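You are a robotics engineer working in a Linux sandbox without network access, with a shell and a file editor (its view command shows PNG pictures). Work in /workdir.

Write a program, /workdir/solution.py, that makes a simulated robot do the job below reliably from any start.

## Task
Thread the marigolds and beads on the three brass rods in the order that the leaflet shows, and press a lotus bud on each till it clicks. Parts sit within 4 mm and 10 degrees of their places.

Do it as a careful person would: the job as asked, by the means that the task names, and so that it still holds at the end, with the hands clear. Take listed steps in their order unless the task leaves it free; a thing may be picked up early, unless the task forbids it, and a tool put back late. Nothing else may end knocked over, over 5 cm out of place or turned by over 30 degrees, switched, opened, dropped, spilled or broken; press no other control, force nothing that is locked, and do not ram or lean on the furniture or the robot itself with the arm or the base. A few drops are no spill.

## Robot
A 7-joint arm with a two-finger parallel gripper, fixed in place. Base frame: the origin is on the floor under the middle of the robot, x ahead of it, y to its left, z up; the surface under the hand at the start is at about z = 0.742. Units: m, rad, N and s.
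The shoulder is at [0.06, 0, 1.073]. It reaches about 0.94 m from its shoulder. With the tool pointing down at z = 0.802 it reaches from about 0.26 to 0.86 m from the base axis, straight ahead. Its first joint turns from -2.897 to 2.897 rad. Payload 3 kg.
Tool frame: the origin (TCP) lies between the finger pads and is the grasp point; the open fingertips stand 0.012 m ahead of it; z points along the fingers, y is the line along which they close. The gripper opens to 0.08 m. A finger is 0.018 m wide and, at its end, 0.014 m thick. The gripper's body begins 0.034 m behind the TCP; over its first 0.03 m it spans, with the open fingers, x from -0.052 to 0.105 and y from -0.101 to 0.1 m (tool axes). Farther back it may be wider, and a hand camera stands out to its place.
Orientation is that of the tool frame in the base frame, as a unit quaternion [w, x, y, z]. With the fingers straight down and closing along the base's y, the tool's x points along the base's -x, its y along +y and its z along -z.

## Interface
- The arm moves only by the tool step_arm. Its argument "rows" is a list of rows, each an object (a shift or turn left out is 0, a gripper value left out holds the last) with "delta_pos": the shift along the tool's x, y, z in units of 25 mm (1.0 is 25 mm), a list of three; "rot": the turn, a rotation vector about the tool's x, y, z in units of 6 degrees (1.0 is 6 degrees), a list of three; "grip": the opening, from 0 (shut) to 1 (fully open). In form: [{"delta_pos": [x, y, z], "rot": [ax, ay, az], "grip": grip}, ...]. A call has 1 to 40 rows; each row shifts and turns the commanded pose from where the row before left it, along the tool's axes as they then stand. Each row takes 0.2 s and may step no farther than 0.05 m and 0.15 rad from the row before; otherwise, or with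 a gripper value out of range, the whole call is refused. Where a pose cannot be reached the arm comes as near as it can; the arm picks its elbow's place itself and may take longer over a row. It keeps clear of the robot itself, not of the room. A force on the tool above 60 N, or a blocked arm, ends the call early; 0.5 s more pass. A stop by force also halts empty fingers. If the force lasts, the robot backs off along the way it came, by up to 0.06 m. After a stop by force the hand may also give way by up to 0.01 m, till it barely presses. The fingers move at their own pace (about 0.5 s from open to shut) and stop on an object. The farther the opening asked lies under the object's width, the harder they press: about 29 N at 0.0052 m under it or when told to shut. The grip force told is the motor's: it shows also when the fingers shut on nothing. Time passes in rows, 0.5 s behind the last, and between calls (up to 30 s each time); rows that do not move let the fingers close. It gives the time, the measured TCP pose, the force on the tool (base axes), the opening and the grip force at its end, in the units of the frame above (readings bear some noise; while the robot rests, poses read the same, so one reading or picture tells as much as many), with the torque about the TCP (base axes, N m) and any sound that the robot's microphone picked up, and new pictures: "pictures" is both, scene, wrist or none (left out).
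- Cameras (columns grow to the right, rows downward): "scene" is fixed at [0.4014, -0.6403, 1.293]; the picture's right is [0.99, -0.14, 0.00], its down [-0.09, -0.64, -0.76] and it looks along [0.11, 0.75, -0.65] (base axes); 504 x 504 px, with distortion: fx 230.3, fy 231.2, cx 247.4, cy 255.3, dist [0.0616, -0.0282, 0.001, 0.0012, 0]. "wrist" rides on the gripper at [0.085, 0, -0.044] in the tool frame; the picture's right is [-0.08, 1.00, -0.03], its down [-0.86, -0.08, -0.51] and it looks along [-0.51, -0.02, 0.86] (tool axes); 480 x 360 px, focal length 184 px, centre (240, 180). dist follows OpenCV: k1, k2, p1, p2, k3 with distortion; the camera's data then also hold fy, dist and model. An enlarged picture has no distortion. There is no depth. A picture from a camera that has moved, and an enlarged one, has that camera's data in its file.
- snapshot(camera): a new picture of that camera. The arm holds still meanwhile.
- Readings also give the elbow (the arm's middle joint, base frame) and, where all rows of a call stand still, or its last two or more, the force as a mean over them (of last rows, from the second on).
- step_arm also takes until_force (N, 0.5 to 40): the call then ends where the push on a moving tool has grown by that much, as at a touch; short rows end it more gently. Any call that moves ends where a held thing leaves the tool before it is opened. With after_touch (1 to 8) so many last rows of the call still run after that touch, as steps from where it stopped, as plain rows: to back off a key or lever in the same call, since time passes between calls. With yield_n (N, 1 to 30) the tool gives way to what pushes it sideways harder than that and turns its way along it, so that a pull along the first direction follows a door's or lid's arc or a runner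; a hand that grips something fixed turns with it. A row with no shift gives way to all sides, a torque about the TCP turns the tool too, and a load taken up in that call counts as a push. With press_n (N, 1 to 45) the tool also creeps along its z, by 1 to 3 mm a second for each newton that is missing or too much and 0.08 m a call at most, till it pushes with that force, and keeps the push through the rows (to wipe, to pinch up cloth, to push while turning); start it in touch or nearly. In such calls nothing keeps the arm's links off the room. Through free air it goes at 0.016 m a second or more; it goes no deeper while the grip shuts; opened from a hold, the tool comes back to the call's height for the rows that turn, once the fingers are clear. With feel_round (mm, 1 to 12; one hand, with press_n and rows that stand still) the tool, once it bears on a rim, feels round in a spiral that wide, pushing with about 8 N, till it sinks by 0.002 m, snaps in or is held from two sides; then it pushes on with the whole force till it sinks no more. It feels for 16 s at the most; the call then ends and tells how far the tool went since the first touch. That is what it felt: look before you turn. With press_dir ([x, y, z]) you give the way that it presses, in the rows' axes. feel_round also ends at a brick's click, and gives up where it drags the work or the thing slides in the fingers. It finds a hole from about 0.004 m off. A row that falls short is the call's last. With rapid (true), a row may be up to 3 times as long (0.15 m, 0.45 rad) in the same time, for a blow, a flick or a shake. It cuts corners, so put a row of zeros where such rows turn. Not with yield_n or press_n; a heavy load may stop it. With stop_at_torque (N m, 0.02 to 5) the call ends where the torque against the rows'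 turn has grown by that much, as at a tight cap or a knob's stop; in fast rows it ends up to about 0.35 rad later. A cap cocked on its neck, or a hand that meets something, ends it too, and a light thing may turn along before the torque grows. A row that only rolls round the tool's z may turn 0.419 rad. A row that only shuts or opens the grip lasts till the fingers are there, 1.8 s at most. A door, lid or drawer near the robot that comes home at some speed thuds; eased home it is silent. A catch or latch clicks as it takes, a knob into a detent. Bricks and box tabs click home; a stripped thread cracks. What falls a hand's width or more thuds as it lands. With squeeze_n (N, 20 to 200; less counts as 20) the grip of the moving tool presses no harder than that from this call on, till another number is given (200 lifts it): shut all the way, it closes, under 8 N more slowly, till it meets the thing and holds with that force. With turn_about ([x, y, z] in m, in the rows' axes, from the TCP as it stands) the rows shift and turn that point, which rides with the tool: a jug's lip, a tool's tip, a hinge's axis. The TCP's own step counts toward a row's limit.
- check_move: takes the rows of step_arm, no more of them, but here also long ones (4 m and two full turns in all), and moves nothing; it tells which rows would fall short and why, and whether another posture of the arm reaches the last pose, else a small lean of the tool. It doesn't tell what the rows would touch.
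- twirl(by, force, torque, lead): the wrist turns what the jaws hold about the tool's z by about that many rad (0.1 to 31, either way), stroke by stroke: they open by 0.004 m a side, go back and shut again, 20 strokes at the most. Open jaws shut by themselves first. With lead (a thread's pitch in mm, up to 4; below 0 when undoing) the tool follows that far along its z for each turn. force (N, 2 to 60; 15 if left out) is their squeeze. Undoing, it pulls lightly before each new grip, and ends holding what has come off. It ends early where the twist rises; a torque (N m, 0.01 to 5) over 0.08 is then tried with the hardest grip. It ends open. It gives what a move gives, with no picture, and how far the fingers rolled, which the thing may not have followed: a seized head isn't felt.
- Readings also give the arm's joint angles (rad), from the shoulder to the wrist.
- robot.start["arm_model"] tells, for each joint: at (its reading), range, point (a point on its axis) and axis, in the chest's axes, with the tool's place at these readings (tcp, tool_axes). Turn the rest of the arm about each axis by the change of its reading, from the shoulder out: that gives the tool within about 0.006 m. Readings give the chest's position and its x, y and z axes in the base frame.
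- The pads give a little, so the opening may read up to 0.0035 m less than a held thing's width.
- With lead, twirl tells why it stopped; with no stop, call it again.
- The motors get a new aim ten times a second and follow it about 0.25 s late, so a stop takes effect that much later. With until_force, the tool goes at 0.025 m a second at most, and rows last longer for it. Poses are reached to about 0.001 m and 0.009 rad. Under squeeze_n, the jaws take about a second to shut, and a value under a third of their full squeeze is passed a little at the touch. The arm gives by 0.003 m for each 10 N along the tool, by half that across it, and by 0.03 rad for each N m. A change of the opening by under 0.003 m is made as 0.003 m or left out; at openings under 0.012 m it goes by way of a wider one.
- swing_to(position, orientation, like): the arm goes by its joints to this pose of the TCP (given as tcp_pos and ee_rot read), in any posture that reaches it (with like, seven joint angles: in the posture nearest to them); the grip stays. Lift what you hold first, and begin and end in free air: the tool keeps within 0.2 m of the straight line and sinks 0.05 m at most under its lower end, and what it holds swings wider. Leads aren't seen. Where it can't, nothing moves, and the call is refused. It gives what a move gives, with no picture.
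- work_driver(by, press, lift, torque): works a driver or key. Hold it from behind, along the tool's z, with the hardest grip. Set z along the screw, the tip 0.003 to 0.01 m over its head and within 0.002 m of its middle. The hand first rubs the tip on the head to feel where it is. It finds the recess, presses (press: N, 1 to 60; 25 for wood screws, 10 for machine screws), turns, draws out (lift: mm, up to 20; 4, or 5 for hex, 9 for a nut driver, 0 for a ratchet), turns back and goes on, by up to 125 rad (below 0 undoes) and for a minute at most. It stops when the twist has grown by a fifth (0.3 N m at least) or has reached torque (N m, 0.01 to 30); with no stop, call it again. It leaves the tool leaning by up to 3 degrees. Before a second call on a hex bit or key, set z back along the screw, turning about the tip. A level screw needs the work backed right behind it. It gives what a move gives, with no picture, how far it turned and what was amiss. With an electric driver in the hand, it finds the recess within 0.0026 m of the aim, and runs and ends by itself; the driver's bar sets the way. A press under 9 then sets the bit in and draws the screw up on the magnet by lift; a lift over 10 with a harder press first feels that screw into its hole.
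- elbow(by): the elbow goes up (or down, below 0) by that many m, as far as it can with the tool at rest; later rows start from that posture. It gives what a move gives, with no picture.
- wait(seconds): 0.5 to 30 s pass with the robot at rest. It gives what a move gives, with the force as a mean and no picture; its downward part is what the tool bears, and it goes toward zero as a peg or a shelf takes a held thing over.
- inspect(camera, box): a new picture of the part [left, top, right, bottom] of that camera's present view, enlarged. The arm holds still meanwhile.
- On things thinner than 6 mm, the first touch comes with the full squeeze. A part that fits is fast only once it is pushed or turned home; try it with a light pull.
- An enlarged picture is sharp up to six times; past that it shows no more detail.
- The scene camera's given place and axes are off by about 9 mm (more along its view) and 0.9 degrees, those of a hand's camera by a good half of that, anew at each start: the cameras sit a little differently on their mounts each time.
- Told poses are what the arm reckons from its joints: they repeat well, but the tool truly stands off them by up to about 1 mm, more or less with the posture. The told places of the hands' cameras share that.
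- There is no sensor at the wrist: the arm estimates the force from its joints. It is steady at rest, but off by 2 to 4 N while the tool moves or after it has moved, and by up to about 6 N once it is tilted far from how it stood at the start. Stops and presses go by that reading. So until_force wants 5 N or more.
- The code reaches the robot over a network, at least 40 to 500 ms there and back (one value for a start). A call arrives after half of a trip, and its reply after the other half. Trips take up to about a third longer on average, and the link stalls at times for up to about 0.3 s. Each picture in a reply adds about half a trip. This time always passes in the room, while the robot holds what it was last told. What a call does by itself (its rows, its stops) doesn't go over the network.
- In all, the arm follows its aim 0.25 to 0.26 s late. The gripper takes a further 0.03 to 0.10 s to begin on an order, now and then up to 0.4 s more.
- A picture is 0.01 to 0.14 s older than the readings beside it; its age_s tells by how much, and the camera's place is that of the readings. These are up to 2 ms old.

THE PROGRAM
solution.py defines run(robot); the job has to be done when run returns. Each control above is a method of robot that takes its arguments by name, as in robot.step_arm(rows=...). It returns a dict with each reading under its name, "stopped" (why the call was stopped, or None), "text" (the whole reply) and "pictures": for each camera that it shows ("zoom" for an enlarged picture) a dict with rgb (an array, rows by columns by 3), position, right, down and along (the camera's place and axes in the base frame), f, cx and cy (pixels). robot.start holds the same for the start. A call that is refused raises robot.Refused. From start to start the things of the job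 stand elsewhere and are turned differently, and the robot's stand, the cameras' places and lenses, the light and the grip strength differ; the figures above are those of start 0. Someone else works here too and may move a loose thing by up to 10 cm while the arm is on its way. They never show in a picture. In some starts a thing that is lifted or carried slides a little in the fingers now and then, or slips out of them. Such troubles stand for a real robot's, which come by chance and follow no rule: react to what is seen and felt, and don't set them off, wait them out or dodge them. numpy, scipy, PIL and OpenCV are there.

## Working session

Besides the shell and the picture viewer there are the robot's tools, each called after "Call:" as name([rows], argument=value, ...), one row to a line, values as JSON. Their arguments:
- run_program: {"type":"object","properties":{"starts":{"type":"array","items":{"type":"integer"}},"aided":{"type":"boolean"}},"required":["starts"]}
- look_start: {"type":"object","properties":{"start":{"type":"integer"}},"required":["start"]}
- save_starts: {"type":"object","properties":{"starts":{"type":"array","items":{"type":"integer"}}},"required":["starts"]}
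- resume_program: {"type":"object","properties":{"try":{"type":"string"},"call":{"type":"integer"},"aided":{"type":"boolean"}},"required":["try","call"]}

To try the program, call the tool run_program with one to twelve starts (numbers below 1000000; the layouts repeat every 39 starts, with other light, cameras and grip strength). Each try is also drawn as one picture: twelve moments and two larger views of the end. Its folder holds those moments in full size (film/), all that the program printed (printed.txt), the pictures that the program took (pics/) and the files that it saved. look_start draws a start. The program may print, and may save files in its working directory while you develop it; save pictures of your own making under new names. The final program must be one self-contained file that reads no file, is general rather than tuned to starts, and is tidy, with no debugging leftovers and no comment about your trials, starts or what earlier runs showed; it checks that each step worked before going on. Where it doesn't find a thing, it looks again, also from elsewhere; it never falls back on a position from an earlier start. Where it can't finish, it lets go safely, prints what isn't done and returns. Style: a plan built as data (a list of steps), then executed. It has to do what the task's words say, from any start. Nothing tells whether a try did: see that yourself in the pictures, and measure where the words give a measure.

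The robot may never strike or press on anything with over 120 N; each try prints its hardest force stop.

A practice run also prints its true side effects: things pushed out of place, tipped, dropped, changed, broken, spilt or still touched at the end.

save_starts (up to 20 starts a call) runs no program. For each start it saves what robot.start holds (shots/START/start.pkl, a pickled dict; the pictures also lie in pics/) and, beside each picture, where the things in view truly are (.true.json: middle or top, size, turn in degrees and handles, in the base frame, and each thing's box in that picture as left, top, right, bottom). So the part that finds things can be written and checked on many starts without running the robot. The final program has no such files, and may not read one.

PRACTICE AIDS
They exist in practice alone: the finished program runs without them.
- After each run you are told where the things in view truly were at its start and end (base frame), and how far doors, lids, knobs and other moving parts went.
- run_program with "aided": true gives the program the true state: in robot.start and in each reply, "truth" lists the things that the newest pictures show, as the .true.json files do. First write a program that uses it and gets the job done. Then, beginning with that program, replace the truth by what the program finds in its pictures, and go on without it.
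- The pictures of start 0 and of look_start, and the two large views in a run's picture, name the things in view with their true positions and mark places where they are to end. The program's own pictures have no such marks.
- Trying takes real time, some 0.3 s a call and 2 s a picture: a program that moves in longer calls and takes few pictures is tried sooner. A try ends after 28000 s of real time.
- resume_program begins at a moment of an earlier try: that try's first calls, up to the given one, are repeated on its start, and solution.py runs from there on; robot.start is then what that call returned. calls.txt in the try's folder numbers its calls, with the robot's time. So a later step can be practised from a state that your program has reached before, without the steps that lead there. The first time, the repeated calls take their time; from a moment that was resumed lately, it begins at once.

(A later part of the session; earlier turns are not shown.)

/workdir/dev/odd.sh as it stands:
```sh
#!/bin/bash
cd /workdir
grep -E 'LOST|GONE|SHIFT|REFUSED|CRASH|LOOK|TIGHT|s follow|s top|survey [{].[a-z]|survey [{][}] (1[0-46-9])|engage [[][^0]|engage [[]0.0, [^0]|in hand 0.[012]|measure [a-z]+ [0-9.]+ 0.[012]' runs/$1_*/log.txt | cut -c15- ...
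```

Call:
run_program(starts=[117,102,107,115,100,101,103,104,105,106,108,109])

```text
start 117: the program ran to its end; ended at 729 s after 468 calls; force stops 0; side effects: none; picture: runs/020_start117/film.png
truly, at the start (base frame, m): spire plinth middle [0.552, -0.134, 0.845], turned -110.0 degrees; silk marigold middle [0.557, 0.258, 0.77], turned -10.0 degrees; gilt bead middle [0.615, -0.237, 0.751], turned -135.0 degrees; silk marigold middle [0.685, 0.371, 0.762], turned 23.0 degrees; gilt bead middle [0.702, -0.438, 0.751], turned -59.0 degrees; silk marigold middle [0.635, 0.136, 0.77], turned -136.0 degrees; gilt bead middle [0.509, -0.446, 0.759], turned 91.0 degrees; silk marigold middle [0.553, 0.151, 0.77], turned -40.0 degrees; gilt bead middle [0.489, -0.365, 0.759], turned -27.0 degrees; silk marigold middle [0.335, 0.003, 0.762], turned -8.0 degrees; silk marigold middle [0.608, 0.062, 0.77], turned -166.0 degrees; gilt bead middle [0.472, -0.33, 0.759], turned -164.0 degrees; silk marigold middle [0.537, 0.085, 0.77], turned -109.0 degrees; lotus bud middle [0.56, -0.381, 0.778], turned -83.0 degrees; lotus bud middle [0.545, -0.46, 0.778], turned -46.0 degrees; lotus bud middle [0.625, -0.432, 0.758], turned 47.0 degrees
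truly, at the end (base frame, m): spire plinth middle [0.555, -0.135, 0.845], turned -110.0 degrees; silk marigold middle [0.586, -0.047, 0.785], turned -54.0 degrees; gilt bead middle [0.523, -0.223, 0.813], turned -151.0 degrees; silk marigold middle [0.554, -0.136, 0.802], turned 46.0 degrees; gilt bead middle [0.554, -0.135, 0.886], turned 28.0 degrees; silk marigold middle [0.587, -0.047, 0.841], turned -96.0 degrees; gilt bead middle [0.555, -0.136, 0.83], turned -157.0 degrees; silk marigold middle [0.555, -0.136, 0.858], turned -65.0 degrees; gilt bead middle [0.587, -0.046, 0.813], turned -129.0 degrees; silk marigold middle [0.554, -0.135, 0.913], turned -5.0 degrees; silk marigold middle [0.523, -0.224, 0.785], turned -64.0 degrees; silk marigold middle [0.523, -0.223, 0.841], turned -93.0 degrees; lotus bud middle [0.523, -0.224, 0.888], turned 58.0 degrees; lotus bud middle [0.587, -0.047, 0.888], turned -166.0 degrees; lotus bud middle [0.555, -0.135, 0.961], turned 43.0 degrees; marigold spire leaflet middle [0.827, -0.198, 0.875], turned -94.0 degrees
All three rods are threaded and capped.

start 102: the program ran to its end; ended at 654 s after 466 calls; force stops 0; side effects: none; picture: runs/020_start102/film.png
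truly, at the start (base frame, m): spire plinth middle [0.601, 0.302, 0.834], turned -48.0 degrees; silk marigold middle [0.41, 0.53, 0.765], turned -88.0 degrees; gilt bead middle [0.895, 0.091, 0.747], turned -104.0 degrees; silk marigold middle [0.533, 0.479, 0.765], turned -167.0 degrees; gilt bead middle [0.666, -0.099, 0.747], turned -124.0 degrees; silk marigold middle [0.479, 0.585, 0.765], turned 47.0 degrees; gilt bead middle [0.74, 0.061, 0.756], turned 84.0 degrees; silk marigold middle [0.48, 0.443, 0.765], turned 104.0 degrees; gilt bead middle [0.693, 0.059, 0.756], turned -3.0 degrees; silk marigold middle [0.603, 0.586, 0.757], turned 105.0 degrees; silk marigold middle [0.403, 0.71, 0.765], turned -57.0 degrees; gilt bead middle [0.776, 0.211, 0.747], turned 101.0 degrees; silk marigold middle [0.711, 0.377, 0.757], turned -52.0 degrees; lotus bud middle [0.735, 0.136, 0.772], turned -123.0 degrees; lotus bud middle [0.787, 0.068, 0.772], turned -39.0 degrees; lotus bud middle [0.547, 0.151, 0.753], turned -45.0 degrees
truly, at the end (base frame, m): spire plinth middle [0.604, 0.304, 0.834], turned -47.0 degrees; silk marigold middle [0.545, 0.368, 0.779], turned -104.0 degrees; silk marigold middle [0.544, 0.367, 0.83], turned 103.0 degrees; silk marigold middle [0.603, 0.304, 0.795], turned 57.0 degrees; silk marigold middle [0.604, 0.303, 0.846], turned 98.0 degrees; silk marigold middle [0.605, 0.304, 0.898], turned 106.0 degrees; silk marigold middle [0.663, 0.24, 0.779], turned -11.0 degrees; gilt bead middle [0.544, 0.368, 0.805], turned 53.0 degrees; silk marigold middle [0.664, 0.24, 0.83], turned -109.0 degrees; lotus bud middle [0.604, 0.304, 0.942], turned -93.0 degrees; lotus bud middle [0.664, 0.24, 0.874], turned 1.0 degrees; lotus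 bud middle [0.545, 0.368, 0.874], turned 117.0 degrees; marigold spire leaflet middle [0.853, 0.498, 0.872], turned -57.0 degrees; bead board middle [0.735, 0.078, 0.743], turned -41.0 degrees
All three rods are threaded and capped.

start 107: the program ran to its end; ended at 1442 s after 1293 calls; force stops 0; side effects: none; picture: runs/020_start107/film.png
truly, at the start (base frame, m): spire plinth middle [0.622, 0.345, 0.823], turned -47.0 degrees; silk marigold middle [0.429, 0.536, 0.759], turned -156.0 degrees; gilt bead middle [0.816, -0.002, 0.742], turned -88.0 degrees; silk marigold middle [0.319, 0.549, 0.751], turned 20.0 degrees; gilt bead middle [0.852, 0.26, 0.742], turned 105.0 degrees; silk marigold middle [0.512, 0.593, 0.759], turned 118.0 degrees; gilt bead middle [0.77, 0.123, 0.75], turned 131.0 degrees; silk marigold middle [0.334, 0.683, 0.759], turned -111.0 degrees; gilt bead middle [0.738, 0.154, 0.75], turned 90.0 degrees; silk marigold middle [0.226, 0.655, 0.751], turned -18.0 degrees; silk marigold middle [0.548, 0.507, 0.759], turned 1.0 degrees; gilt bead middle [0.754, 0.378, 0.742], turned -154.0 degrees; silk marigold middle [0.484, 0.502, 0.759], turned -9.0 degrees; lotus bud middle [0.797, 0.179, 0.766], turned -15.0 degrees; lotus bud middle [0.828, 0.134, 0.766], turned 159.0 degrees; lotus bud middle [0.598, 0.014, 0.748], turned -30.0 degrees
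truly, at the end (base frame, m): spire plinth middle [0.619, 0.344, 0.823], turned -48.0 degrees; silk marigold middle [0.673, 0.284, 0.772], turned 28.0 degrees; silk marigold middle [0.618, 0.343, 0.786], turned 98.0 degrees; silk marigold middle [0.564, 0.405, 0.82], turned 26.0 degrees; gilt bead middle [0.715, 0.249, 0.742], turned 157.0 degrees; silk marigold middle [0.62, 0.344, 0.835], turned -141.0 degrees; silk marigold middle [0.564, 0.406, 0.772], turned -86.0 degrees; silk marigold middle [0.548, 0.507, 0.759], turned 1.0 degrees; silk marigold middle [0.674, 0.283, 0.82], turned 174.0 degrees; lotus bud middle [0.797, 0.179, 0.766], turned -15.0 degrees; lotus bud middle [0.828, 0.134, 0.766], turned 159.0 degrees; lotus bud middle [0.598, 0.014, 0.748], turned -30.0 degrees; bead board middle [0.777, 0.137, 0.738], turned -54.0 degrees; marigold spire leaflet middle [0.831, 0.547, 0.867], turned -43.0 degrees
The spires are not finished: no bead part could be picked up. Steps not done: [('thread', 'bead', 1), ('thread', 'orange', 1), ('cap', 0), ('cap', 2), ('cap', 1)]

start 115: the program ran to its end; ended at 584 s after 446 calls; force stops 0; side effects: none; picture: runs/020_start115/film.png
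truly, at the start (base frame, m): spire plinth middle [0.445, 0.368, 0.841], turned -52.0 degrees; silk marigold middle [0.117, 0.657, 0.774], turned -118.0 degrees; gilt bead middle [0.425, 0.18, 0.756], turned -162.0 degrees; silk marigold middle [0.292, 0.81, 0.766], turned 37.0 degrees; gilt bead middle [0.779, 0.195, 0.756], turned -45.0 degrees; silk marigold middle [0.273, 0.561, 0.774], turned -35.0 degrees; gilt bead middle [0.638, 0.16, 0.764], turned 37.0 degrees; silk marigold middle [0.292, 0.657, 0.774], turned -14.0 degrees; gilt bead middle [0.599, 0.192, 0.764], turned 44.0 degrees; silk marigold middle [0.269, 0.412, 0.766], turned -1.0 degrees; silk marigold middle [0.399, 0.619, 0.774], turned -60.0 degrees; silk marigold middle [0.334, 0.535, 0.774], turned -157.0 degrees; lotus bud middle [0.654, 0.242, 0.781], turned 120.0 degrees; lotus bud middle [0.671, 0.184, 0.781], turned -17.0 degrees; lotus bud middle [0.833, 0.09, 0.763], turned 135.0 degrees; marigold board middle [0.264, 0.637, 0.753], turned -30.0 degrees
truly, at the end (base frame, m): spire plinth middle [0.445, 0.368, 0.841], turned -52.0 degrees; silk marigold middle [0.394, 0.434, 0.787], turned -82.0 degrees; silk marigold middle [0.497, 0.301, 0.838], turned 145.0 degrees; silk marigold middle [0.392, 0.435, 0.838], turned -134.0 degrees; silk marigold middle [0.445, 0.367, 0.853], turned -49.0 degrees; silk marigold middle [0.445, 0.368, 0.903], turned -5.0 degrees; silk marigold middle [0.445, 0.367, 0.803], turned -179.0 degrees; lotus bud middle [0.393, 0.435, 0.88], turned 106.0 degrees; lotus bud middle [0.497, 0.3, 0.88], turned -27.0 degrees; lotus bud middle [0.445, 0.368, 0.946], turned -27.0 degrees; marigold spire leaflet middle [0.72, 0.571, 0.881], turned -62.0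 degrees; bead board middle [0.653, 0.182, 0.752], turned -50.0 degrees
All three rods are threaded and capped.

start 100: the program ran to its end; ended at 511 s after 454 calls; force stops 0; side effects: none; picture: runs/020_start100/film.png
truly, at the start (base frame, m): spire plinth middle [0.523, 0.008, 0.84], turned -84.0 degrees; silk marigold middle [0.478, 0.189, 0.766], turned 91.0 degrees; gilt bead middle [0.713, -0.314, 0.748], turned -120.0 degrees; silk marigold middle [0.677, 0.08, 0.759], turned -11.0 degrees; gilt bead middle [0.392, -0.174, 0.748], turned 113.0 degrees; silk marigold middle [0.554, 0.276, 0.766], turned -82.0 degrees; gilt bead middle [0.56, -0.279, 0.756], turned -9.0 degrees; silk marigold middle [0.561, 0.198, 0.766], turned -20.0 degrees; gilt bead middle [0.555, -0.221, 0.756], turned -2.0 degrees; silk marigold middle [0.636, 0.324, 0.759], turned -159.0 degrees; silk marigold middle [0.459, 0.256, 0.766], turned -92.0 degrees; gilt bead middle [0.685, -0.198, 0.748], turned 118.0 degrees; silk marigold middle [0.384, 0.178, 0.759], turned -95.0 degrees; lotus bud middle [0.618, -0.197, 0.774], turned -78.0 degrees; lotus bud middle [0.605, -0.269, 0.774], turned 89.0 degrees; lotus bud middle [0.477, -0.447, 0.755], turned 96.0 degrees
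truly, at the end (base frame, m): spire plinth middle [0.524, 0.009, 0.84], turned -85.0 degrees; silk marigold middle [0.525, 0.009, 0.908], turned 99.0 degrees; silk marigold middle [0.524, 0.009, 0.799], turned -55.0 degrees; silk marigold middle [0.515, 0.101, 0.837], turned -122.0 degrees; silk marigold middle [0.523, 0.009, 0.853], turned 35.0 degrees; silk marigold middle [0.516, 0.102, 0.782], turned -106.0 degrees; silk marigold middle [0.533, -0.083, 0.782], turned 104.0 degrees; silk marigold middle [0.533, -0.084, 0.837], turned -40.0 degrees; lotus bud middle [0.533, -0.083, 0.883], turned -105.0 degrees; lotus bud middle [0.515, 0.101, 0.883], turned -136.0 degrees; lotus bud middle [0.524, 0.009, 0.955], turned 42.0 degrees; marigold spire leaflet middle [0.847, 0.068, 0.872], turned -85.0 degrees; bead board middle [0.591, -0.259, 0.743], turned -74.0 degrees
All three rods are threaded and capped.

start 101: the program ran to its end; ended at 792 s after 474 calls; force stops 0; side effects: none; picture: runs/020_start101/film.png
truly, at the start (base frame, m): spire plinth middle [0.494, 0.362, 0.824], turned -50.0 degrees; silk marigold middle [0.343, 0.458, 0.758], turned -51.0 degrees; gilt bead middle [0.831, 0.1, 0.74], turned -162.0 degrees; silk marigold middle [0.126, 0.401, 0.749], turned -55.0 degrees; gilt bead middle [0.562, 0.412, 0.74], turned -33.0 degrees; silk marigold middle [0.277, 0.519, 0.758], turned 150.0 degrees; gilt bead middle [0.695, 0.133, 0.748], turned 101.0 degrees; silk marigold middle [0.354, 0.579, 0.758], turned 49.0 degrees; gilt bead middle [0.619, 0.192, 0.748], turned -175.0 degrees; silk marigold middle [0.116, 0.784, 0.749], turned 35.0 degrees; silk marigold middle [0.379, 0.519, 0.758], turned 139.0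 degrees; gilt bead middle [0.532, 0.179, 0.74], turned 44.0 degrees; silk marigold middle [0.571, 0.507, 0.749], turned -26.0 degrees; lotus bud middle [0.682, 0.196, 0.765], turned 94.0 degrees; lotus bud middle [0.723, 0.162, 0.765], turned 44.0 degrees; lotus bud middle [0.683, 0.393, 0.746], turned -84.0 degrees
truly, at the end (base frame, m): spire plinth middle [0.496, 0.363, 0.824], turned -51.0 degrees; silk marigold middle [0.496, 0.363, 0.887], turned -71.0 degrees; silk marigold middle [0.442, 0.429, 0.821], turned -55.0 degrees; silk marigold middle [0.442, 0.428, 0.771], turned -62.0 degrees; silk marigold middle [0.55, 0.297, 0.771], turned 178.0 degrees; silk marigold middle [0.55, 0.298, 0.821], turned 35.0 degrees; lotus bud middle [0.442, 0.429, 0.864], turned 44.0 degrees; lotus bud middle [0.55, 0.297, 0.864], turned 111.0 degrees; lotus bud middle [0.496, 0.363, 0.93], turned 121.0 degrees; marigold spire leaflet middle [0.703, 0.581, 0.865], turned -43.0 degrees; bead board middle [0.683, 0.178, 0.736], turned -48.0 degrees
All three rods are threaded and capped.

start 103: the program ran to its end; ended at 607 s after 448 calls; force stops 0; side effects: none; picture: runs/020_start103/film.png
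truly, at the start (base frame, m): spire plinth middle [0.511, 0.011, 0.834], turned -84.0 degrees; silk marigold middle [0.566, 0.285, 0.765], turned -144.0 degrees; gilt bead middle [0.694, -0.119, 0.747], turned -119.0 degrees; silk marigold middle [0.665, 0.277, 0.757], turned 101.0 degrees; gilt bead middle [0.646, -0.065, 0.747], turned 62.0 degrees; silk marigold middle [0.468, 0.191, 0.765], turned -84.0 degrees; gilt bead middle [0.506, -0.291, 0.755], turned -50.0 degrees; silk marigold middle [0.571, 0.221, 0.765], turned -94.0 degrees; gilt bead middle [0.504, -0.217, 0.755], turned 1.0 degrees; silk marigold middle [0.394, 0.546, 0.757], turned -3.0 degrees; silk marigold middle [0.453, 0.272, 0.765], turned 21.0 degrees; gilt bead middle [0.369, -0.223, 0.747], turned 100.0 degrees; silk marigold middle [0.573, 0.395, 0.757], turned -48.0 degrees; lotus bud middle [0.594, -0.207, 0.771], turned -149.0 degrees; lotus bud middle [0.568, -0.254, 0.771], turned 82.0 degrees; lotus bud middle [0.634, -0.372, 0.753], turned 9.0 degrees
truly, at the end (base frame, m): spire plinth middle [0.51, 0.012, 0.834], turned -85.0 degrees; silk marigold middle [0.51, 0.013, 0.897], turned -143.0 degrees; silk marigold middle [0.502, 0.1, 0.83], turned 55.0 degrees; silk marigold middle [0.517, -0.074, 0.83], turned 174.0 degrees; silk marigold middle [0.509, 0.013, 0.846], turned -68.0 degrees; silk marigold middle [0.501, 0.099, 0.779], turned -13.0 degrees; silk marigold middle [0.518, -0.074, 0.779], turned -153.0 degrees; silk marigold middle [0.511, 0.012, 0.794], turned -10.0 degrees; lotus bud middle [0.502, 0.099, 0.874], turned -159.0 degrees; lotus bud middle [0.518, -0.075, 0.874], turned 78.0 degrees; lotus bud middle [0.51, 0.012, 0.942], turned 11.0 degrees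; marigold spire leaflet middle [0.829, 0.025, 0.872], turned -81.0 degrees; bead board middle [0.551, -0.247, 0.743], turned -85.0 degrees
All three rods are threaded and capped.

start 104: the program ran to its end; ended at 672 s after 460 calls; force stops 0; side effects: none; picture: runs/020_start104/film.png
truly, at the start (base frame, m): spire plinth middle [0.396, 0.49, 0.822], turned -34.0 degrees; silk marigold middle [0.154, 0.763, 0.757], turned -158.0 degrees; gilt bead middle [0.588, 0.245, 0.74], turned 119.0 degrees; silk marigold middle [0.227, 0.711, 0.757], turned 71.0 degrees; gilt bead middle [0.797, 0.468, 0.74], turned -177.0 degrees; silk marigold middle [0.162, 0.633, 0.757], turned -104.0 degrees; gilt bead middle [0.69, 0.333, 0.748], turned -131.0 degrees; silk marigold middle [0.266, 0.591, 0.757], turned -18.0 degrees; gilt bead middle [0.609, 0.348, 0.748], turned 33.0 degrees; silk marigold middle [0.162, 0.845, 0.749], turned -66.0 degrees; silk marigold middle [0.296, 0.647, 0.757], turned -109.0 degrees; gilt bead middle [0.736, 0.512, 0.74], turned -52.0 degrees; silk marigold middle [0.439, 0.644, 0.749], turned 112.0 degrees; lotus bud middle [0.666, 0.385, 0.764], turned -3.0 degrees; lotus bud middle [0.711, 0.384, 0.764], turned -119.0 degrees; lotus bud middle [0.561, 0.388, 0.754], turned 14.0 degrees
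truly, at the end (base frame, m): spire plinth middle [0.396, 0.492, 0.822], turned -34.0 degrees; silk marigold middle [0.465, 0.446, 0.77], turned -129.0 degrees; silk marigold middle [0.327, 0.538, 0.819], turned 29.0 degrees; silk marigold middle [0.396, 0.491, 0.785], turned -123.0 degrees; silk marigold middle [0.397, 0.492, 0.834], turned -171.0 degrees; silk marigold middle [0.397, 0.492, 0.883], turned 35.0 degrees; silk marigold middle [0.327, 0.539, 0.77], turned 174.0 degrees; silk marigold middle [0.466, 0.446, 0.819], turned 157.0 degrees; lotus bud middle [0.327, 0.539, 0.86], turned -9.0 degrees; lotus bud middle [0.465, 0.446, 0.86], turned 61.0 degrees; lotus bud middle [0.396, 0.492, 0.925], turned 4.0 degrees; marigold spire leaflet middle [0.561, 0.779, 0.865], turned -34.0 degrees; bead board middle [0.661, 0.365, 0.736], turned -17.0 degrees
All three rods are threaded and capped.

start 105: the program ran to its end; ended at 546 s after 449 calls; force stops 0; side effects: none; picture: runs/020_start105/film.png
truly, at the start (base frame, m): spire plinth middle [0.603, 0.337, 0.836], turned -53.0 degrees; silk marigold middle [0.41, 0.589, 0.771], turned -42.0 degrees; gilt bead middle [0.741, 0.342, 0.754], turned 71.0 degrees; silk marigold middle [0.39, 0.31, 0.763], turned 30.0 degrees; gilt bead middle [0.924, 0.104, 0.754], turned -95.0 degrees; silk marigold middle [0.516, 0.483, 0.771], turned -150.0 degrees; gilt bead middle [0.791, 0.077, 0.762], turned -114.0 degrees; silk marigold middle [0.428, 0.467, 0.771], turned -37.0 degrees; gilt bead middle [0.741, 0.158, 0.762], turned 132.0 degrees; silk marigold middle [0.274, 0.642, 0.763], turned 138.0 degrees; silk marigold middle [0.486, 0.59, 0.771], turned -178.0 degrees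; gilt bead middle [0.732, 0.429, 0.754], turned 102.0 degrees; silk marigold middle [0.407, 0.74, 0.771], turned -142.0 degrees; lotus bud middle [0.804, 0.197, 0.778], turned 23.0 degrees; lotus bud middle [0.83, 0.135, 0.778], turned -170.0 degrees; lotus bud middle [0.833, -0.062, 0.76], turned 121.0 degrees
truly, at the end (base frame, m): spire plinth middle [0.603, 0.338, 0.836], turned -53.0 degrees; silk marigold middle [0.653, 0.271, 0.784], turned -61.0 degrees; silk marigold middle [0.603, 0.338, 0.799], turned 89.0 degrees; silk marigold middle [0.652, 0.271, 0.833], turned -18.0 degrees; silk marigold middle [0.602, 0.338, 0.848], turned -70.0 degrees; silk marigold middle [0.554, 0.405, 0.784], turned 90.0 degrees; silk marigold middle [0.602, 0.338, 0.897], turned -166.0 degrees; silk marigold middle [0.553, 0.404, 0.833], turned 137.0 degrees; lotus bud middle [0.553, 0.404, 0.874], turned -21.0 degrees; lotus bud middle [0.652, 0.271, 0.874], turned -105.0 degrees; lotus bud middle [0.603, 0.338, 0.939], turned -112.0 degrees; marigold spire leaflet middle [0.855, 0.567, 0.879], turned -67.0 degrees; bead board middle [0.795, 0.13, 0.75], turned -54.0 degrees
All three rods are threaded and capped.

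start 106: the program ran to its end; ended at 696 s after 455 calls; force stops 0; side effects: none; picture: runs/020_start106/film.png
truly, at the start (base frame, m): spire plinth middle [0.502, -0.076, 0.844], turned -81.0 degrees; silk marigold middle [0.583, 0.089, 0.774], turned -18.0 degrees; gilt bead middle [0.453, -0.499, 0.755], turned -103.0 degrees; silk marigold middle [0.796, 0.152, 0.765], turned 67.0 degrees; gilt bead middle [0.62, -0.339, 0.755], turned -87.0 degrees; silk marigold middle [0.503, 0.126, 0.774], turned -70.0 degrees; gilt bead middle [0.444, -0.345, 0.763], turned -105.0 degrees; silk marigold middle [0.619, 0.171, 0.774], turned 138.0 degrees; gilt bead middle [0.467, -0.286, 0.763], turned -10.0 degrees; silk marigold middle [0.723, 0.38, 0.765], turned 116.0 degrees; silk marigold middle [0.534, 0.197, 0.774], turned 73.0 degrees; gilt bead middle [0.622, -0.173, 0.755], turned 54.0 degrees; silk marigold middle [0.417, 0.456, 0.765], turned -168.0 degrees; lotus bud middle [0.529, -0.34, 0.78], turned 110.0 degrees; lotus bud middle [0.497, -0.386, 0.78], turned 156.0 degrees; lotus bud middle [0.643, -0.264, 0.761], turned -167.0 degrees
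truly, at the end (base frame, m): spire plinth middle [0.502, -0.076, 0.844], turned -81.0 degrees; silk marigold middle [0.502, -0.076, 0.91], turned -56.0 degrees; silk marigold middle [0.517, -0.164, 0.841], turned -107.0 degrees; gilt bead middle [0.488, 0.013, 0.814], turned -177.0 degrees; silk marigold middle [0.488, 0.012, 0.841], turned -136.0 degrees; gilt bead middle [0.502, -0.075, 0.83], turned 35.0 degrees; silk marigold middle [0.502, -0.076, 0.857], turned 119.0 degrees; gilt bead middle [0.502, -0.076, 0.883], turned 157.0 degrees; silk marigold middle [0.489, 0.014, 0.788], turned -13.0 degrees; silk marigold middle [0.515, -0.164, 0.788], turned 8.0 degrees; silk marigold middle [0.502, -0.075, 0.804], turned 138.0 degrees; lotus bud middle [0.488, 0.013, 0.885], turned 113.0 degrees; lotus bud middle [0.516, -0.164, 0.885], turned -133.0 degrees; lotus bud middle [0.502, -0.076, 0.955], turned -41.0 degrees; marigold spire leaflet middle [0.839, -0.121, 0.879], turned -103.0 degrees; bead board middle [0.491, -0.342, 0.751], turned -106.0 degrees
All three rods are threaded and capped.

start 108: the program ran to its end; ended at 624 s after 438 calls; force stops 0; side effects: none; picture: runs/020_start108/film.png
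truly, at the start (base frame, m): spire plinth middle [0.528, -0.115, 0.83], turned -106.0 degrees; silk marigold middle [0.544, 0.059, 0.764], turned 87.0 degrees; gilt bead middle [0.656, -0.302, 0.746], turned 59.0 degrees; silk marigold middle [0.707, 0.057, 0.756], turned -46.0 degrees; gilt bead middle [0.638, -0.209, 0.746], turned 91.0 degrees; silk marigold middle [0.576, 0.147, 0.764], turned -112.0 degrees; gilt bead middle [0.471, -0.431, 0.753], turned 43.0 degrees; silk marigold middle [0.688, 0.187, 0.764], turned -44.0 degrees; gilt bead middle [0.439, -0.384, 0.753], turned 151.0 degrees; silk marigold middle [0.639, 0.14, 0.764], turned 140.0 degrees; silk marigold middle [0.618, 0.037, 0.764], turned 119.0 degrees; gilt bead middle [0.611, -0.503, 0.746], turned 162.0 degrees; silk marigold middle [0.408, 0.229, 0.756], turned 98.0 degrees; lotus bud middle [0.49, -0.344, 0.77], turned 160.0 degrees; lotus bud middle [0.509, -0.414, 0.77], turned 129.0 degrees; lotus bud middle [0.558, -0.31, 0.752], turned -116.0 degrees
truly, at the end (base frame, m): spire plinth middle [0.529, -0.116, 0.83], turned -106.0 degrees; silk marigold middle [0.552, -0.033, 0.777], turned 69.0 degrees; silk marigold middle [0.504, -0.198, 0.827], turned 25.0 degrees; silk marigold middle [0.552, -0.034, 0.827], turned 106.0 degrees; silk marigold middle [0.528, -0.116, 0.842], turned -26.0 degrees; silk marigold middle [0.505, -0.197, 0.777], turned -160.0 degrees; silk marigold middle [0.529, -0.116, 0.893], turned 72.0 degrees; silk marigold middle [0.53, -0.116, 0.792], turned 127.0 degrees; lotus bud middle [0.505, -0.197, 0.87], turned 160.0 degrees; lotus bud middle [0.553, -0.034, 0.87], turned -147.0 degrees; lotus bud middle [0.529, -0.116, 0.936], turned -83.0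 degrees; marigold spire leaflet middle [0.812, -0.194, 0.871], turned -103.0 degrees; bead board middle [0.487, -0.387, 0.742], turned -81.0 degrees
All three rods are threaded and capped.

start 109: the program ran to its end; ended at 705 s after 471 calls; force stops 0; side effects: none; picture: runs/020_start109/film.png
truly, at the start (base frame, m): spire plinth middle [0.537, 0.246, 0.846], turned -60.0 degrees; silk marigold middle [0.44, 0.395, 0.775], turned -25.0 degrees; gilt bead middle [0.704, 0.232, 0.756], turned 87.0 degrees; silk marigold middle [0.146, 0.511, 0.767], turned -140.0 degrees; gilt bead middle [0.752, -0.171, 0.756], turned 130.0 degrees; silk marigold middle [0.367, 0.487, 0.775], turned -81.0 degrees; gilt bead middle [0.7, -0.051, 0.764], turned 6.0 degrees; silk marigold middle [0.442, 0.514, 0.775], turned -86.0 degrees; gilt bead middle [0.658, 0.026, 0.764], turned 37.0 degrees; silk marigold middle [0.239, 0.598, 0.767], turned -119.0 degrees; silk marigold middle [0.502, 0.46, 0.775], turned 54.0 degrees; gilt bead middle [0.89, 0.079, 0.756], turned 21.0 degrees; silk marigold middle [0.552, 0.61, 0.767], turned 20.0 degrees; lotus bud middle [0.701, 0.043, 0.781], turned -90.0 degrees; lotus bud middle [0.74, -0.018, 0.781], turned 161.0 degrees; lotus bud middle [0.862, -0.07, 0.763], turned 178.0 degrees
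truly, at the end (base frame, m): spire plinth middle [0.537, 0.247, 0.846], turned -59.0 degrees; silk marigold middle [0.538, 0.247, 0.912], turned 13.0 degrees; silk marigold middle [0.537, 0.247, 0.805], turned -124.0 degrees; silk marigold middle [0.492, 0.325, 0.843], turned 176.0 degrees; silk marigold middle [0.537, 0.248, 0.859], turned -50.0 degrees; silk marigold middle [0.491, 0.326, 0.789], turned -39.0 degrees; silk marigold middle [0.583, 0.169, 0.789], turned -67.0 degrees; gilt bead middle [0.537, 0.247, 0.886], turned 170.0 degrees; silk marigold middle [0.583, 0.168, 0.843], turned 152.0 degrees; lotus bud middle [0.583, 0.169, 0.888], turned -107.0 degrees; lotus bud middle [0.491, 0.325, 0.888], turned -88.0 degrees; lotus bud middle [0.537, 0.247, 0.958], turned -37.0 degrees; marigold spire leaflet middle [0.806, 0.425, 0.881], turned -73.0 degrees; bead board middle [0.708, 0.014, 0.752], turned -56.0 degrees
All three rods are threaded and capped.
```

```bash
cd /workdir && dev/odd.sh 020 | cut -c1-200 | head -60; grep -n -E "STEP|SHIFT|later|grasp|GONE|LOST|closed in|lifted" runs/020_start107/log.txt | cut -c1-220 | head -150
```

```text
100:318 355s measure bead 0.007 0.0 [0.5543, -0.2215, 0.7555] [0.0, 0.0, 1.0]
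100:321 361s GONE
101:69 101s SHIFT bud [0.6826, 0.3923, 0.7497]
102:376 529s engage [2.4, 0.0] [0.2, 0.8, 3.8] 38.5 0.0378 -inf
102:381 536s engage [-2.4, 0.0] [0.1, -0.5, -38.6] 38.6 0.0378 -inf
102:416 587s measure bud 0.005 0.23 [0.787, 0.0667, 0.7712] [-0.0007, 0.004, 1.0]
103:255 339s follow [0.5125, 0.0114, 0.7388, 0.0972, 0.991] {0: array([0.502, 0.099, 0.8
104:65 77s measure orange 0.007 0.0 [0.1545, 0.7614, 0.7536] [0.0065, -0.009, 0.9999]
104:118 160s GONE
104:372 550s in hand 0.29 [0.9, 0.2, 2.6] [-0.0002, 0.0006, 0.0001]
106:146 211s measure bead 0.007 0.0 [0.4667, -0.2868, 0.7621] [0.0, 0.0, 1.0]
106:292 446s in hand 0.29 [-0.4, 0.0, -2.4] [0.0007, -0.0016, -0.0002]
107:61 58s SHIFT bead [0.7504, 0.3781, 0.7459]
107:275 361s LOST bead [0.6913, 0.2665, 1.0346]
107:321 413s measure yellow 0.007 0.0 [0.4824, 0.5013, 0.7576] [-0.0069, -0.0026, 1.0]
107:324 420s GONE
107:375 491s SHIFT bead [0.7133, 0.2478, 0.7459]
107:378 496s SHIFT bead [0.7146, 0.2483, 0.7422]
107:380 498s SHIFT bead [0.7148, 0.2483, 0.7422]
107:446 566s survey {'bead': 1} 5
107:510 633s survey {'bead': 1} 5
107:510 633s SHIFT bead [0.7099, 0.2466, 0.7459]
107:576 701s survey {'bead': 1} 5
107:640 765s survey {'bead': 1} 5
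107:640 765s SHIFT bead [0.7097, 0.2467, 0.7459]
107:706 833s survey {'bead': 1} 5
107:770 900s survey {'bead': 1} 5
107:770 900s SHIFT bead [0.709, 0.2472, 0.7459]
107:836 968s survey {'bead': 1} 5
107:900 1034s survey {'bead': 1} 5
107:900 1034s SHIFT bead [0.7088, 0.2475, 0.7459]
107:966 1103s survey {'bead': 1} 5
107:1030 1168s survey {'bead': 1} 5
107:1030 1168s SHIFT bead [0.7094, 0.2469, 0.7459]
107:1096 1236s survey {'bead': 1} 5
107:1160 1301s survey {'bead': 1} 5
107:1160 1301s SHIFT bead [0.7098, 0.2472, 0.7459]
107:1226 1371s survey {'bead': 1} 5
107:1290 1436s survey {'bead': 1} 5
107:1290 1436s SHIFT bead [0.7102, 0.2463, 0.7459]
109:419 620s SHIFT bud [0.8605, -0.0677, 0.7671]
1:0 0s STEP ('measure_plinth',)
3:29 22s STEP ('read_leaflet',)
6:35 31s STEP ('survey',)
13:61 58s STEP ('make_room',)
14:61 58s later [3.1, 0.6, 0.6, 0.6, 0.7, 0.5, 16.0, 4.3, 0.4, 0.5, 0.2, 0.9, 0.2, 0.1, 0.1]
15:61 58s SHIFT bead [0.7504, 0.3781, 0.7459]
17:63 64s grasp 6.6 [68.0, 20.0] 0.789
20:71 75s closed in [0.4586, 0.2798, 0.6941]
21:73 79s lifted 0.0195 [2.6, 0.0, 9.3] [-0.3421, 0.004, -0.9397]
22:81 96s STEP ('thread', 'orange', 0)
24:84 101s grasp 1.1 [80.0, -10.0] 0.674
27:92 110s closed in [-0.2998, -0.1358, -0.7327]
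28:94 113s lifted 0.039 [0.3418, -0.0, -0.6848] [0.1715, 0.0024, -0.9852]
34:106 127s STEP ('thread', 'bead', 1)
37:111 135s grasp 0.8 [90.0, -0.0] 0.756
40:119 147s closed in [0.2673, 0.6636, 0.1034]
41:121 150s lifted 0.0207 [0.7, 0.0, 6.7] [-0.0042, 0.0014, -1.0]
48:133 164s STEP ('thread', 'orange', 2)
50:136 168s grasp 1.3 [100.0, -10.0] 0.65
53:144 177s closed in [0.4457, -0.0705, 0.4515]
54:146 180s lifted 0.0399 [-0.5053, 0.0, 0.3715] [0.1704, 0.0057, -0.9854]
60:158 198s STEP ('thread', 'bead', 0)
63:163 205s grasp 1.3 [50.0, -0.0] 0.5
66:171 216s closed in [0.6355, -0.0618, 0.1871]
67:173 220s lifted 0.0207 [0.1, 0.0, 6.8] [0.0061, 0.0018, -1.0]
73:185 235s STEP ('thread', 'yellow', 1)
75:188 239s grasp 0.2 [-20.0, -0.0] 0.606
78:196 249s closed in [0.6843, -0.2586, 0.146]
79:198 252s lifted 0.0399 [0.3037, 0.0, 0.146] [0.0, 0.0, -1.0]
86:210 269s STEP ('thread', 'bead', 2)
88:213 274s grasp 2.4 [-30.0, 10.0] 0.694
91:221 285s closed in [-0.4535, -0.6815, -0.9647]
92:223 288s lifted 0.0195 [0.6, 0.0, 7.0] [-0.1764, -0.0077, -0.9843]
98:235 304s STEP ('thread', 'yellow', 0)
100:238 308s grasp 1.5 [20.0, -0.0] 0.745
103:246 318s closed in [-0.7098, 0.3672, 0.2196]
104:248 321s lifted 0.0396 [0.1419, -0.0, 0.2203] [0.0028, -0.0004, -1.0]
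110:260 338s STEP ('thread', 'bead', 1)
112:263 343s grasp 1.6 [30.0, 10.0] 0.72
115:271 354s closed in [-0.1145, -0.5215, 0.0143]
116:273 357s lifted 0.021 [0.6, 0.0, 8.0] [-0.182, -0.0, -0.9833]
119:275 361s LOST bead [0.6913, 0.2665, 1.0346]
123:292 377s grasp 4.5 [10.0, 20.0] 0.832
126:300 388s closed in [0.245, -0.5807, -0.2933]
127:302 391s lifted 0.0201 [2.0, 0.0, 8.5] [-0.3394, 0.0001, -0.9407]
135:314 404s STEP ('thread', 'yellow', 2)
137:317 408s grasp 1.3 [-50.0, 10.0] 0.657
139:324 420s GONE
142:328 427s grasp 1.0 [120.0, -10.0] 0.711
145:336 438s closed in [-0.243, -0.2237, -0.3707]
146:338 441s lifted 0.0387 [0.2867, -0.0, -0.3249] [0.1712, -0.006, -0.9852]
152:350 459s STEP ('thread', 'white', 1)
154:353 463s grasp 0.2 [-50.0, -0.0] 0.735
157:361 474s closed in [0.3388, -0.7331, 0.1728]
158:363 477s lifted 0.0399 [0.0963, 0.0, 0.1726] [-0.0082, 0.0007, -1.0]
164:375 491s STEP ('thread', 'bead', 1)
165:375 491s SHIFT bead [0.7133, 0.2478, 0.7459]
167:378 496s grasp inf [0.0, -40.0] 0.7
168:378 496s SHIFT bead [0.7146, 0.2483, 0.7422]
170:380 498s grasp inf [0.0, -40.0] 0.7
171:380 498s SHIFT bead [0.7148, 0.2483, 0.7422]
173:382 501s grasp inf [0.0, -40.0] 0.7
178:510 633s SHIFT bead [0.7099, 0.2466, 0.7459]
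180:512 637s grasp inf [0.0, -40.0] 0.701
185:640 765s SHIFT bead [0.7097, 0.2467, 0.7459]
187:642 769s grasp inf [0.0, -40.0] 0.701
192:770 900s SHIFT bead [0.709, 0.2472, 0.7459]
194:772 904s grasp inf [0.0, -40.0] 0.7
199:900 1034s SHIFT bead [0.7088, 0.2475, 0.7459]
201:902 1039s grasp inf [0.0, -40.0] 0.7
206:1030 1168s SHIFT bead [0.7094, 0.2469, 0.7459]
208:1032 1173s grasp inf [0.0, -40.0] 0.7
213:1160 1301s SHIFT bead [0.7098, 0.2472, 0.7459]
215:1162 1306s grasp inf [0.0, -40.0] 0.7
220:1290 1436s SHIFT bead [0.7102, 0.2463, 0.7459]
222:1292 1440s grasp inf [0.0, -40.0] 0.7
```

View /workdir/runs/020_start107/film.png

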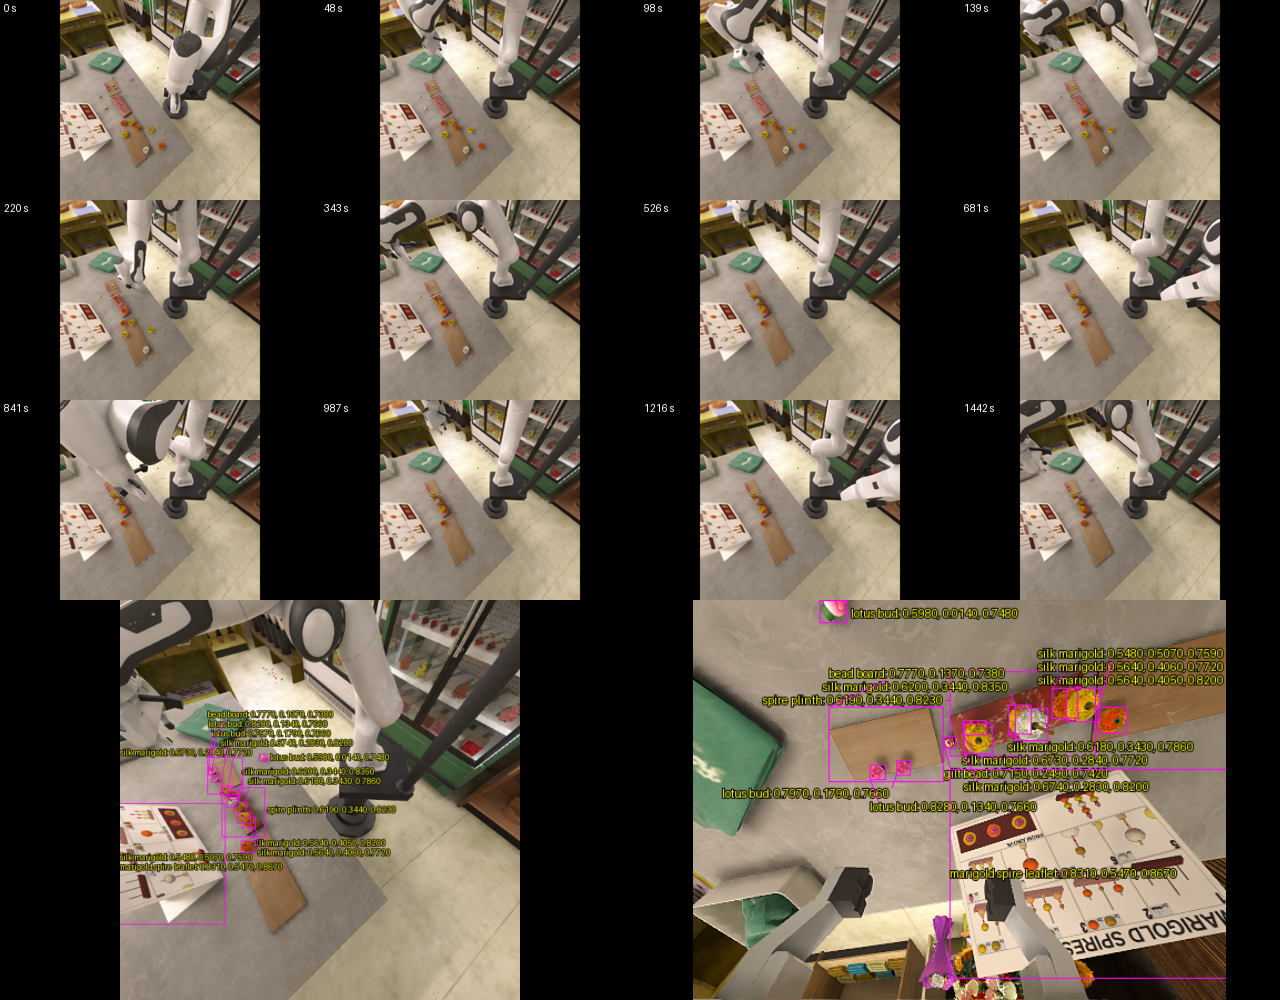

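```bash
cd /workdir && cat src/80_bench.py
```

```text
# ---------------------------------------------------------------- what is known of the table

TRAVEL = 0.30  # height of the hand over the table on its way
HOVER = 0.05  # height of the hand over a grasp while it looks at the part
SIGHTING = 0.07  # height of the hand over a rod's tip while it looks at it
SECOND_SIGHT = 0.06  # how far the camera has to move for a new look to confirm a part
YAWS = np.radians(np.arange(0, 360, 10))
PITCHES = np.radians(np.arange(-140, 141, 10))
# Attitudes of the tool on an upright part: spin about it, pitch along it, and skew of the jaws.
COARSE_GRASPS = grid(YAWS, PITCHES, [0]).reshape(-1, 3)
FINE_GRASPS = np.radians(grid(np.arange(0, 360, 4), np.arange(-140, 141, 5), [-6, 0, 6]).reshape(-1, 3))


@dataclass
class Grasp:
    part: Part
    place: np.ndarray
    axes: np.ndarray
    opening: float
    cost: float
    upright: tuple = (0, 0, -1)  # the way, in the tool's frame, that is to point up at the rod


class Bench:
    """The plinth, the leaflet and the parts as last seen, and the ways of the arm among them."""

    def __init__(self, arm):
        self.arm = arm
        self.plinth = self.leaflet = None
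        self.stacks = [[], [], []]
        self.loose = []
        self.fallen = set()  # kinds of which one may lie on its side
        self.clutter = np.zeros((0, 4))

    @property
    def table(self):
        return ROUGH_TABLE if self.plinth is None else self.plinth[2]

    @property
    def scale(self):
        return self.plinth[4]

    def tip(self, rod):
        return on_plinth(self.plinth, ROD_TIPS[rod])

    def stack_top(self, rod, count=None):
        height = PLINTH[2] + sum(HEIGHT[SHAPE[kind]] for kind in self.stacks[rod][:count])
        return on_plinth(self.plinth, np.array([0, ROD_PLACES[rod], height]))

    def seated(self, kind, rod, count=None):
        """A part as it sits on a rod, over the first count parts there (all, if left out)."""
        return Part(kind, self.stack_top(rod, count) + UP * self.scale * HEIGHT[SHAPE[kind]] / 2, UP)

    def threaded(self):
        return [self.seated(kind, rod, k) for rod, stack in enumerate(self.stacks) for k, kind in enumerate(stack)]

    def part_spheres(self, part):
        spheres = {"marigold": np.c_[lathe([(0.007, 0)], 8), np.full(8, 0.018)],
                   "bead": np.c_[lathe([(0.0035, 0)], 6), np.full(6, 0.0085)],
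                   "bud": np.array([[0, 0, -0.017, 0.011], [0, 0, -0.002, 0.015], [0, 0, 0.015, 0.011]])}[part.shape]
        return np.c_[part.centre + self.scale * spheres[:, :3] @ upright_to(part.axis).T, self.scale * spheres[:, 3]]

    def obstacles(self, but_part=None, but_rod=None):
        """Spheres (x, y, z, radius) that fill out the things on the table."""
        shapes = [np.array([[*SHOULDER[:2], self.table + height, 0.1] for height in (0, 0.1, 0.2)])]

        def add(points, size):
            points = points.reshape(-1, 3)
            shapes.append(np.c_[points, np.full(len(points), size)])

        if self.leaflet is not None:
            add(on_sheet(self.leaflet, grid(np.linspace(-0.21, 0.21, 22), np.linspace(0, 0.297, 14))), 0.008)
        if self.plinth is not None:
            slab = grid(np.linspace(-0.035, 0.035, 6), np.linspace(-0.123, 0.123, 20), [0.015])
            add(on_plinth(self.plinth, slab), 0.009)
            for rod in {0, 1, 2} - {but_rod}:
                add(np.linspace(self.stack_top(rod), self.tip(rod), 18), 0.005)
            shapes += [self.part_spheres(part) for part in self.loose + self.threaded() if part is not but_part]
        return np.concatenate(shapes)

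    def hidden(self, view):
        """Mask of the leaflet, the rods, the threaded parts and the fingers in a picture."""
        sheet = grid(np.linspace(-0.215, 0.215, 5), np.linspace(0, 0.3, 5)).reshape(-1, 2)
        mask = cover(view, on_sheet(self.leaflet, sheet))
        for rod in range(3):
            shaft = lathe([(0.005, 0.003), (0.005, -self.scale * (ROD_HEIGHTS[rod] - 0.02))])
            mask |= cover(view, self.tip(rod) + shaft)
        for part in self.threaded():
            body = {"marigold": BLOOM, "bead": BEAD_BODY, "bud": np.r_[BUD_BODY, BUD_SOCKET]}[part.shape]
            mask |= cover(view, part.centre + 1.2 * self.scale * body)
        for box in hand_boxes(self.arm.opening)[:4]:
            mask |= cover(view, self.arm.place + block(*box) @ self.arm.axes.T)
        return mask

    def look(self, point, around):
        """Take an enlarged picture of the table there, and bring the list of loose parts up to date."""
        view = self.arm.zoom(point, around)
        hidden = self.hidden(view)
        found = [part for part in find_parts(view, self.plinth, hidden, self.fallen)
                 if 0.18 < radius(part.centre) < 0.98]
        for part in found:
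            raised = view.at_height(view.project(part.centre), part.centre[2] + self.scale * PLINTH[2] - BOARD / 2)
            part.centre = raised if self.over_plinth(raised) else part.centre
            part.first_eye = view.place
        for old in list(self.loose):
            same = [part for part in found if length((part.centre - old.centre)[:2]) < 0.018]
            for part in same:
                if part.kind == old.kind:
                    part.tried, part.first_eye = old.tried, old.first_eye
                    part.axis = part.axis if part.kind == "bud" else old.axis
                    part.sure = old.sure or length(view.place - old.first_eye) > SECOND_SIGHT
            in_sight = view.shows(old.centre, 0.04 * view.pixels_per_metre(old.centre))
            if same or (in_sight and length(old.centre - point) < around
                        and not (hidden & cover(view, old.centre + BEAD_BODY)).any()):
                self.loose.remove(old)
        self.loose += found
        return view, found

    def travel(self, place, axes):
        """Go up, across at a height that clears everything, and down to a pose. Tells whether the tool got there."""
        arm, spheres = self.arm, self.obstacles()
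        if np.isinf(arm.postures(place[None], axes[None])[1][0]):
            return False
        for height in self.table + TRAVEL + np.arange(0, 0.16, 0.03):
            top, joints, strain = arm.above(place, axes, height)
            if np.isinf(strain):
                return False
            _, _, places, tools = arm.chain(np.linspace(arm.above(arm.place, arm.axes, height)[1], joints, 40))
            if hand_clearance(places, tools, 0.08, spheres).min() > 0.035:
                break
        return (arm.rise(height) and arm.swing(top, axes, joints)
                and self.descend(bend(place, top), axes) and self.descend(place, axes))

    def descend(self, place, axes):
        """Go straight down to a pose, feeling the way where there is little room."""
        arm, spheres = self.arm, self.obstacles()
        if place[2] > arm.place[2] - 0.004:
            return True
        way = np.linspace(arm.place, place, 30)
        points, hinges, _, _ = arm.chain(arm.postures(way, np.tile(axes, (len(way), 1, 1)))[0])
        tight = ((hand_clearance(way, axes, arm.opening, spheres) < 0.008)
                 | (link_clearance(points, hinges, spheres, self.table) < 0.02))
        if tight.any():
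            log('TIGHT', tight.sum())  #DEV
            return arm.move(way[max(tight.argmax() - 2, 0)], axes) and arm.feel(place, axes)
        return arm.move(place, axes)

    def rate(self, places, axes, opening, spheres):
        """The cost of working in each of some tool poses; inf where the arm can't or would touch."""
        near = spheres[length(spheres[:, :3] - places[0]) < 0.32]
        tall = spheres[spheres[:, 2] > self.table + 0.02]
        gaps = hand_clearance(places, axes, opening, near)
        costs = np.full(len(places), np.inf)
        free = np.flatnonzero(gaps > 0.0015)
        if len(free):
            joints, strain = self.arm.postures(places[free], axes[free])
            gaps = np.minimum(gaps[free], link_clearance(*self.arm.chain(joints)[:2], tall, self.table))
            tightness = 10 * np.exp(-gaps / 0.005) + 2 * np.exp(-gaps / 0.02)
            costs[free] = np.where(gaps > 0.0015, strain + tightness, np.inf)
        return costs

    def rate_sight(self, places, axes, point, spheres, side=1):
        """The cost, for each of some tool poses, of things that the camera sees before (side -1: behind) a point."""
        near = spheres[length(spheres[:, :2] - point[:2]) < 0.3]
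        gaps = line_clearance(point, side * (places + axes @ self.arm.camera.place - point), np.r_[near, spheres[:1]])
        return 3 * np.clip(1.5 - gaps / 0.008, 0, 1)

    def opening_for(self, shape):
        return self.scale * WIDTH[shape] + 0.014

    def lowest_over(self, rod, shape):
        """Where the TCP ends when a part goes on a rod."""
        return self.tip(rod) + UP * (0.011 if shape == "bud" else -0.021)

    def rate_threading(self, rod, shape, axes):
        places = np.tile(self.lowest_over(rod, shape), (len(axes), 1))
        spheres = self.obstacles(but_rod=rod)
        others = spheres[(length(spheres[:, :2] - self.tip(rod)[:2]) > 0.03) & (spheres[:, 2] > self.table + 0.03)]
        sight = self.tip(rod) + SIGHTING * UP, attitude(heading(axes)), self.tip(rod), others
        return (self.rate(places, axes, self.opening_for(shape), spheres)
                + self.rate_sight(*sight) + 0.3 * self.rate_sight(*sight, side=-1))

    def threading_costs(self, rod, shape):
        """For each pitch of the grasp, the cost of the easiest way to put the part on a rod."""
        axes = attitude(*grid(YAWS[::2], PITCHES).reshape(-1, 2).T)
        costs = self.rate_threading(rod, shape, axes).reshape(-1, len(PITCHES)).min(0)
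        return np.where(abs(PITCHES) < 1.75, np.minimum(costs + PITCHES ** 2, 1e3), 1e3)

    def over_plinth(self, point):
        return (abs((point - self.plinth[:3]) @ turn_z(self.plinth[3]))[:2] < self.scale * PLINTH[:2] / 2).all()

    def floor_under(self, part, view):
        """The height of what a part lies on: the plinth, a board or the table."""
        if self.over_plinth(part.centre):
            return self.table + self.scale * PLINTH[2]
        return self.table + BOARD * lies_on_board(view, part, self.table)

    def underside(self, part):
        return max(self.table, part.centre[2] - self.scale * half_height(part.shape, part.axis))

    def best_grasp(self, part, axes, costs):
        """The cheapest of some tool attitudes for taking a part where it lies."""
        opening = self.opening_for(part.shape)
        floor, boxes = self.underside(part), hand_boxes(opening)
        lift = floor + np.maximum(0.002 + lowest(axes, boxes[:2]), 0.006 + lowest(axes, boxes[2:])) - part.centre[2]
        places = part.centre + np.maximum(lift, 0)[:, None] * (UP - 0.3 * axes[:, :, 2] * [1, 1, 0])
        costs = (costs + 2.5 * np.arccos(np.clip(-axes[:, 2, 2], -1, 1)) ** 2 + 30 * axes[:, 2, 1] ** 2
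                 + 0.05 * abs(wrap(heading(axes) - heading(self.arm.axes))))
        costs += (np.maximum(lift - 0.004, 0) / 0.005) ** 2
        usable = np.flatnonzero((lift < 0.0108) & (costs < 20))
        if not len(usable):
            return Grasp(part, part.centre, axes[0], opening, np.inf)
        places, axes, costs = places[usable], axes[usable], costs[usable]
        spheres = self.obstacles(but_part=part)
        costs += self.rate(places, axes, opening, spheres)
        costs += self.rate_sight(places + HOVER * UP, axes, part.centre, spheres)
        for failed in part.tried:
            costs += 1 + 4 * np.exp(-((axes - failed) ** 2).sum((1, 2)))
        clutter = self.clutter[self.clutter[:, 2] + self.clutter[:, 3] > floor + 0.004]
        costs += 5 * np.exp(-np.maximum(hand_clearance(places, axes, opening, clutter), 0) / 0.003)
        best = costs.argmin()
        return Grasp(part, places[best], axes[best], opening, costs[best])

    def grasp_to_thread(self, part, threading):
        """A grasp across the part's axis, given what each pitch will cost at the rod."""
        grasps = []
        for angles in (COARSE_GRASPS, FINE_GRASPS):
            spin, pitch, skew = angles.T
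            axes = attitude(spin + azimuth(part.centre), pitch) @ turn(np.outer(skew, [1, 0, 0]))
            costs = np.interp(pitch, PITCHES, threading) + 10 * abs(skew)
            for end in [part.axis] if part.kind == "bud" or part.axis[2] > 0.9 else [part.axis, -part.axis]:
                grasps.append(self.best_grasp(part, upright_to(end) @ axes, costs))
                grasps[-1].upright = end @ grasps[-1].axes
            best = min(grasps, key=lambda grasp: grasp.cost)
            if best.cost < 5:
                break
        return best

    def grasp_to_shift(self, part):
        """A grasp that will do to take the part elsewhere on the table."""
        return self.grasp_to_thread(part, np.zeros(len(PITCHES)))

    def free_spots(self, view):
        """Places with bare table all round that a picture shows, the handiest first."""
        cell = 0.01
        points = grid(np.arange(-0.2, 0.8, cell), np.arange(-0.8, 0.8, cell), [self.table])[:, :, 0]
        rgb = view.colour_of(points)
        usual = np.median(brightness(rgb)[view.shows(points) & (length(points - self.plinth[:3]) < 0.25)])
        bare = view.shows(points) & (length(contrast(rgb)[..., :2]) < 0.06) & (abs(brightness(rgb) - usual) < 0.3)
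        bare &= (points - self.plinth[:3]) @ turn_z(azimuth(self.plinth))[:, 0] > -0.26
        room = ndimage.distance_transform_edt(ndimage.binary_closing(bare)) * cell
        keep = (room > 0.045) & (radius(points) > 0.32) & (radius(points) < 0.68)
        spots, things = points[keep], self.obstacles()
        apart = (length(spots[:, None, :2] - things[:, :2]) - things[:, 3]).min(1, initial=1)
        merit = np.minimum(room[keep], 0.08) + np.minimum(apart, 0.13) - 0.1 * abs(radius(spots) - 0.5)
        return [spots[k] for k in np.argsort(-merit) if apart[k] > 0.05]
```

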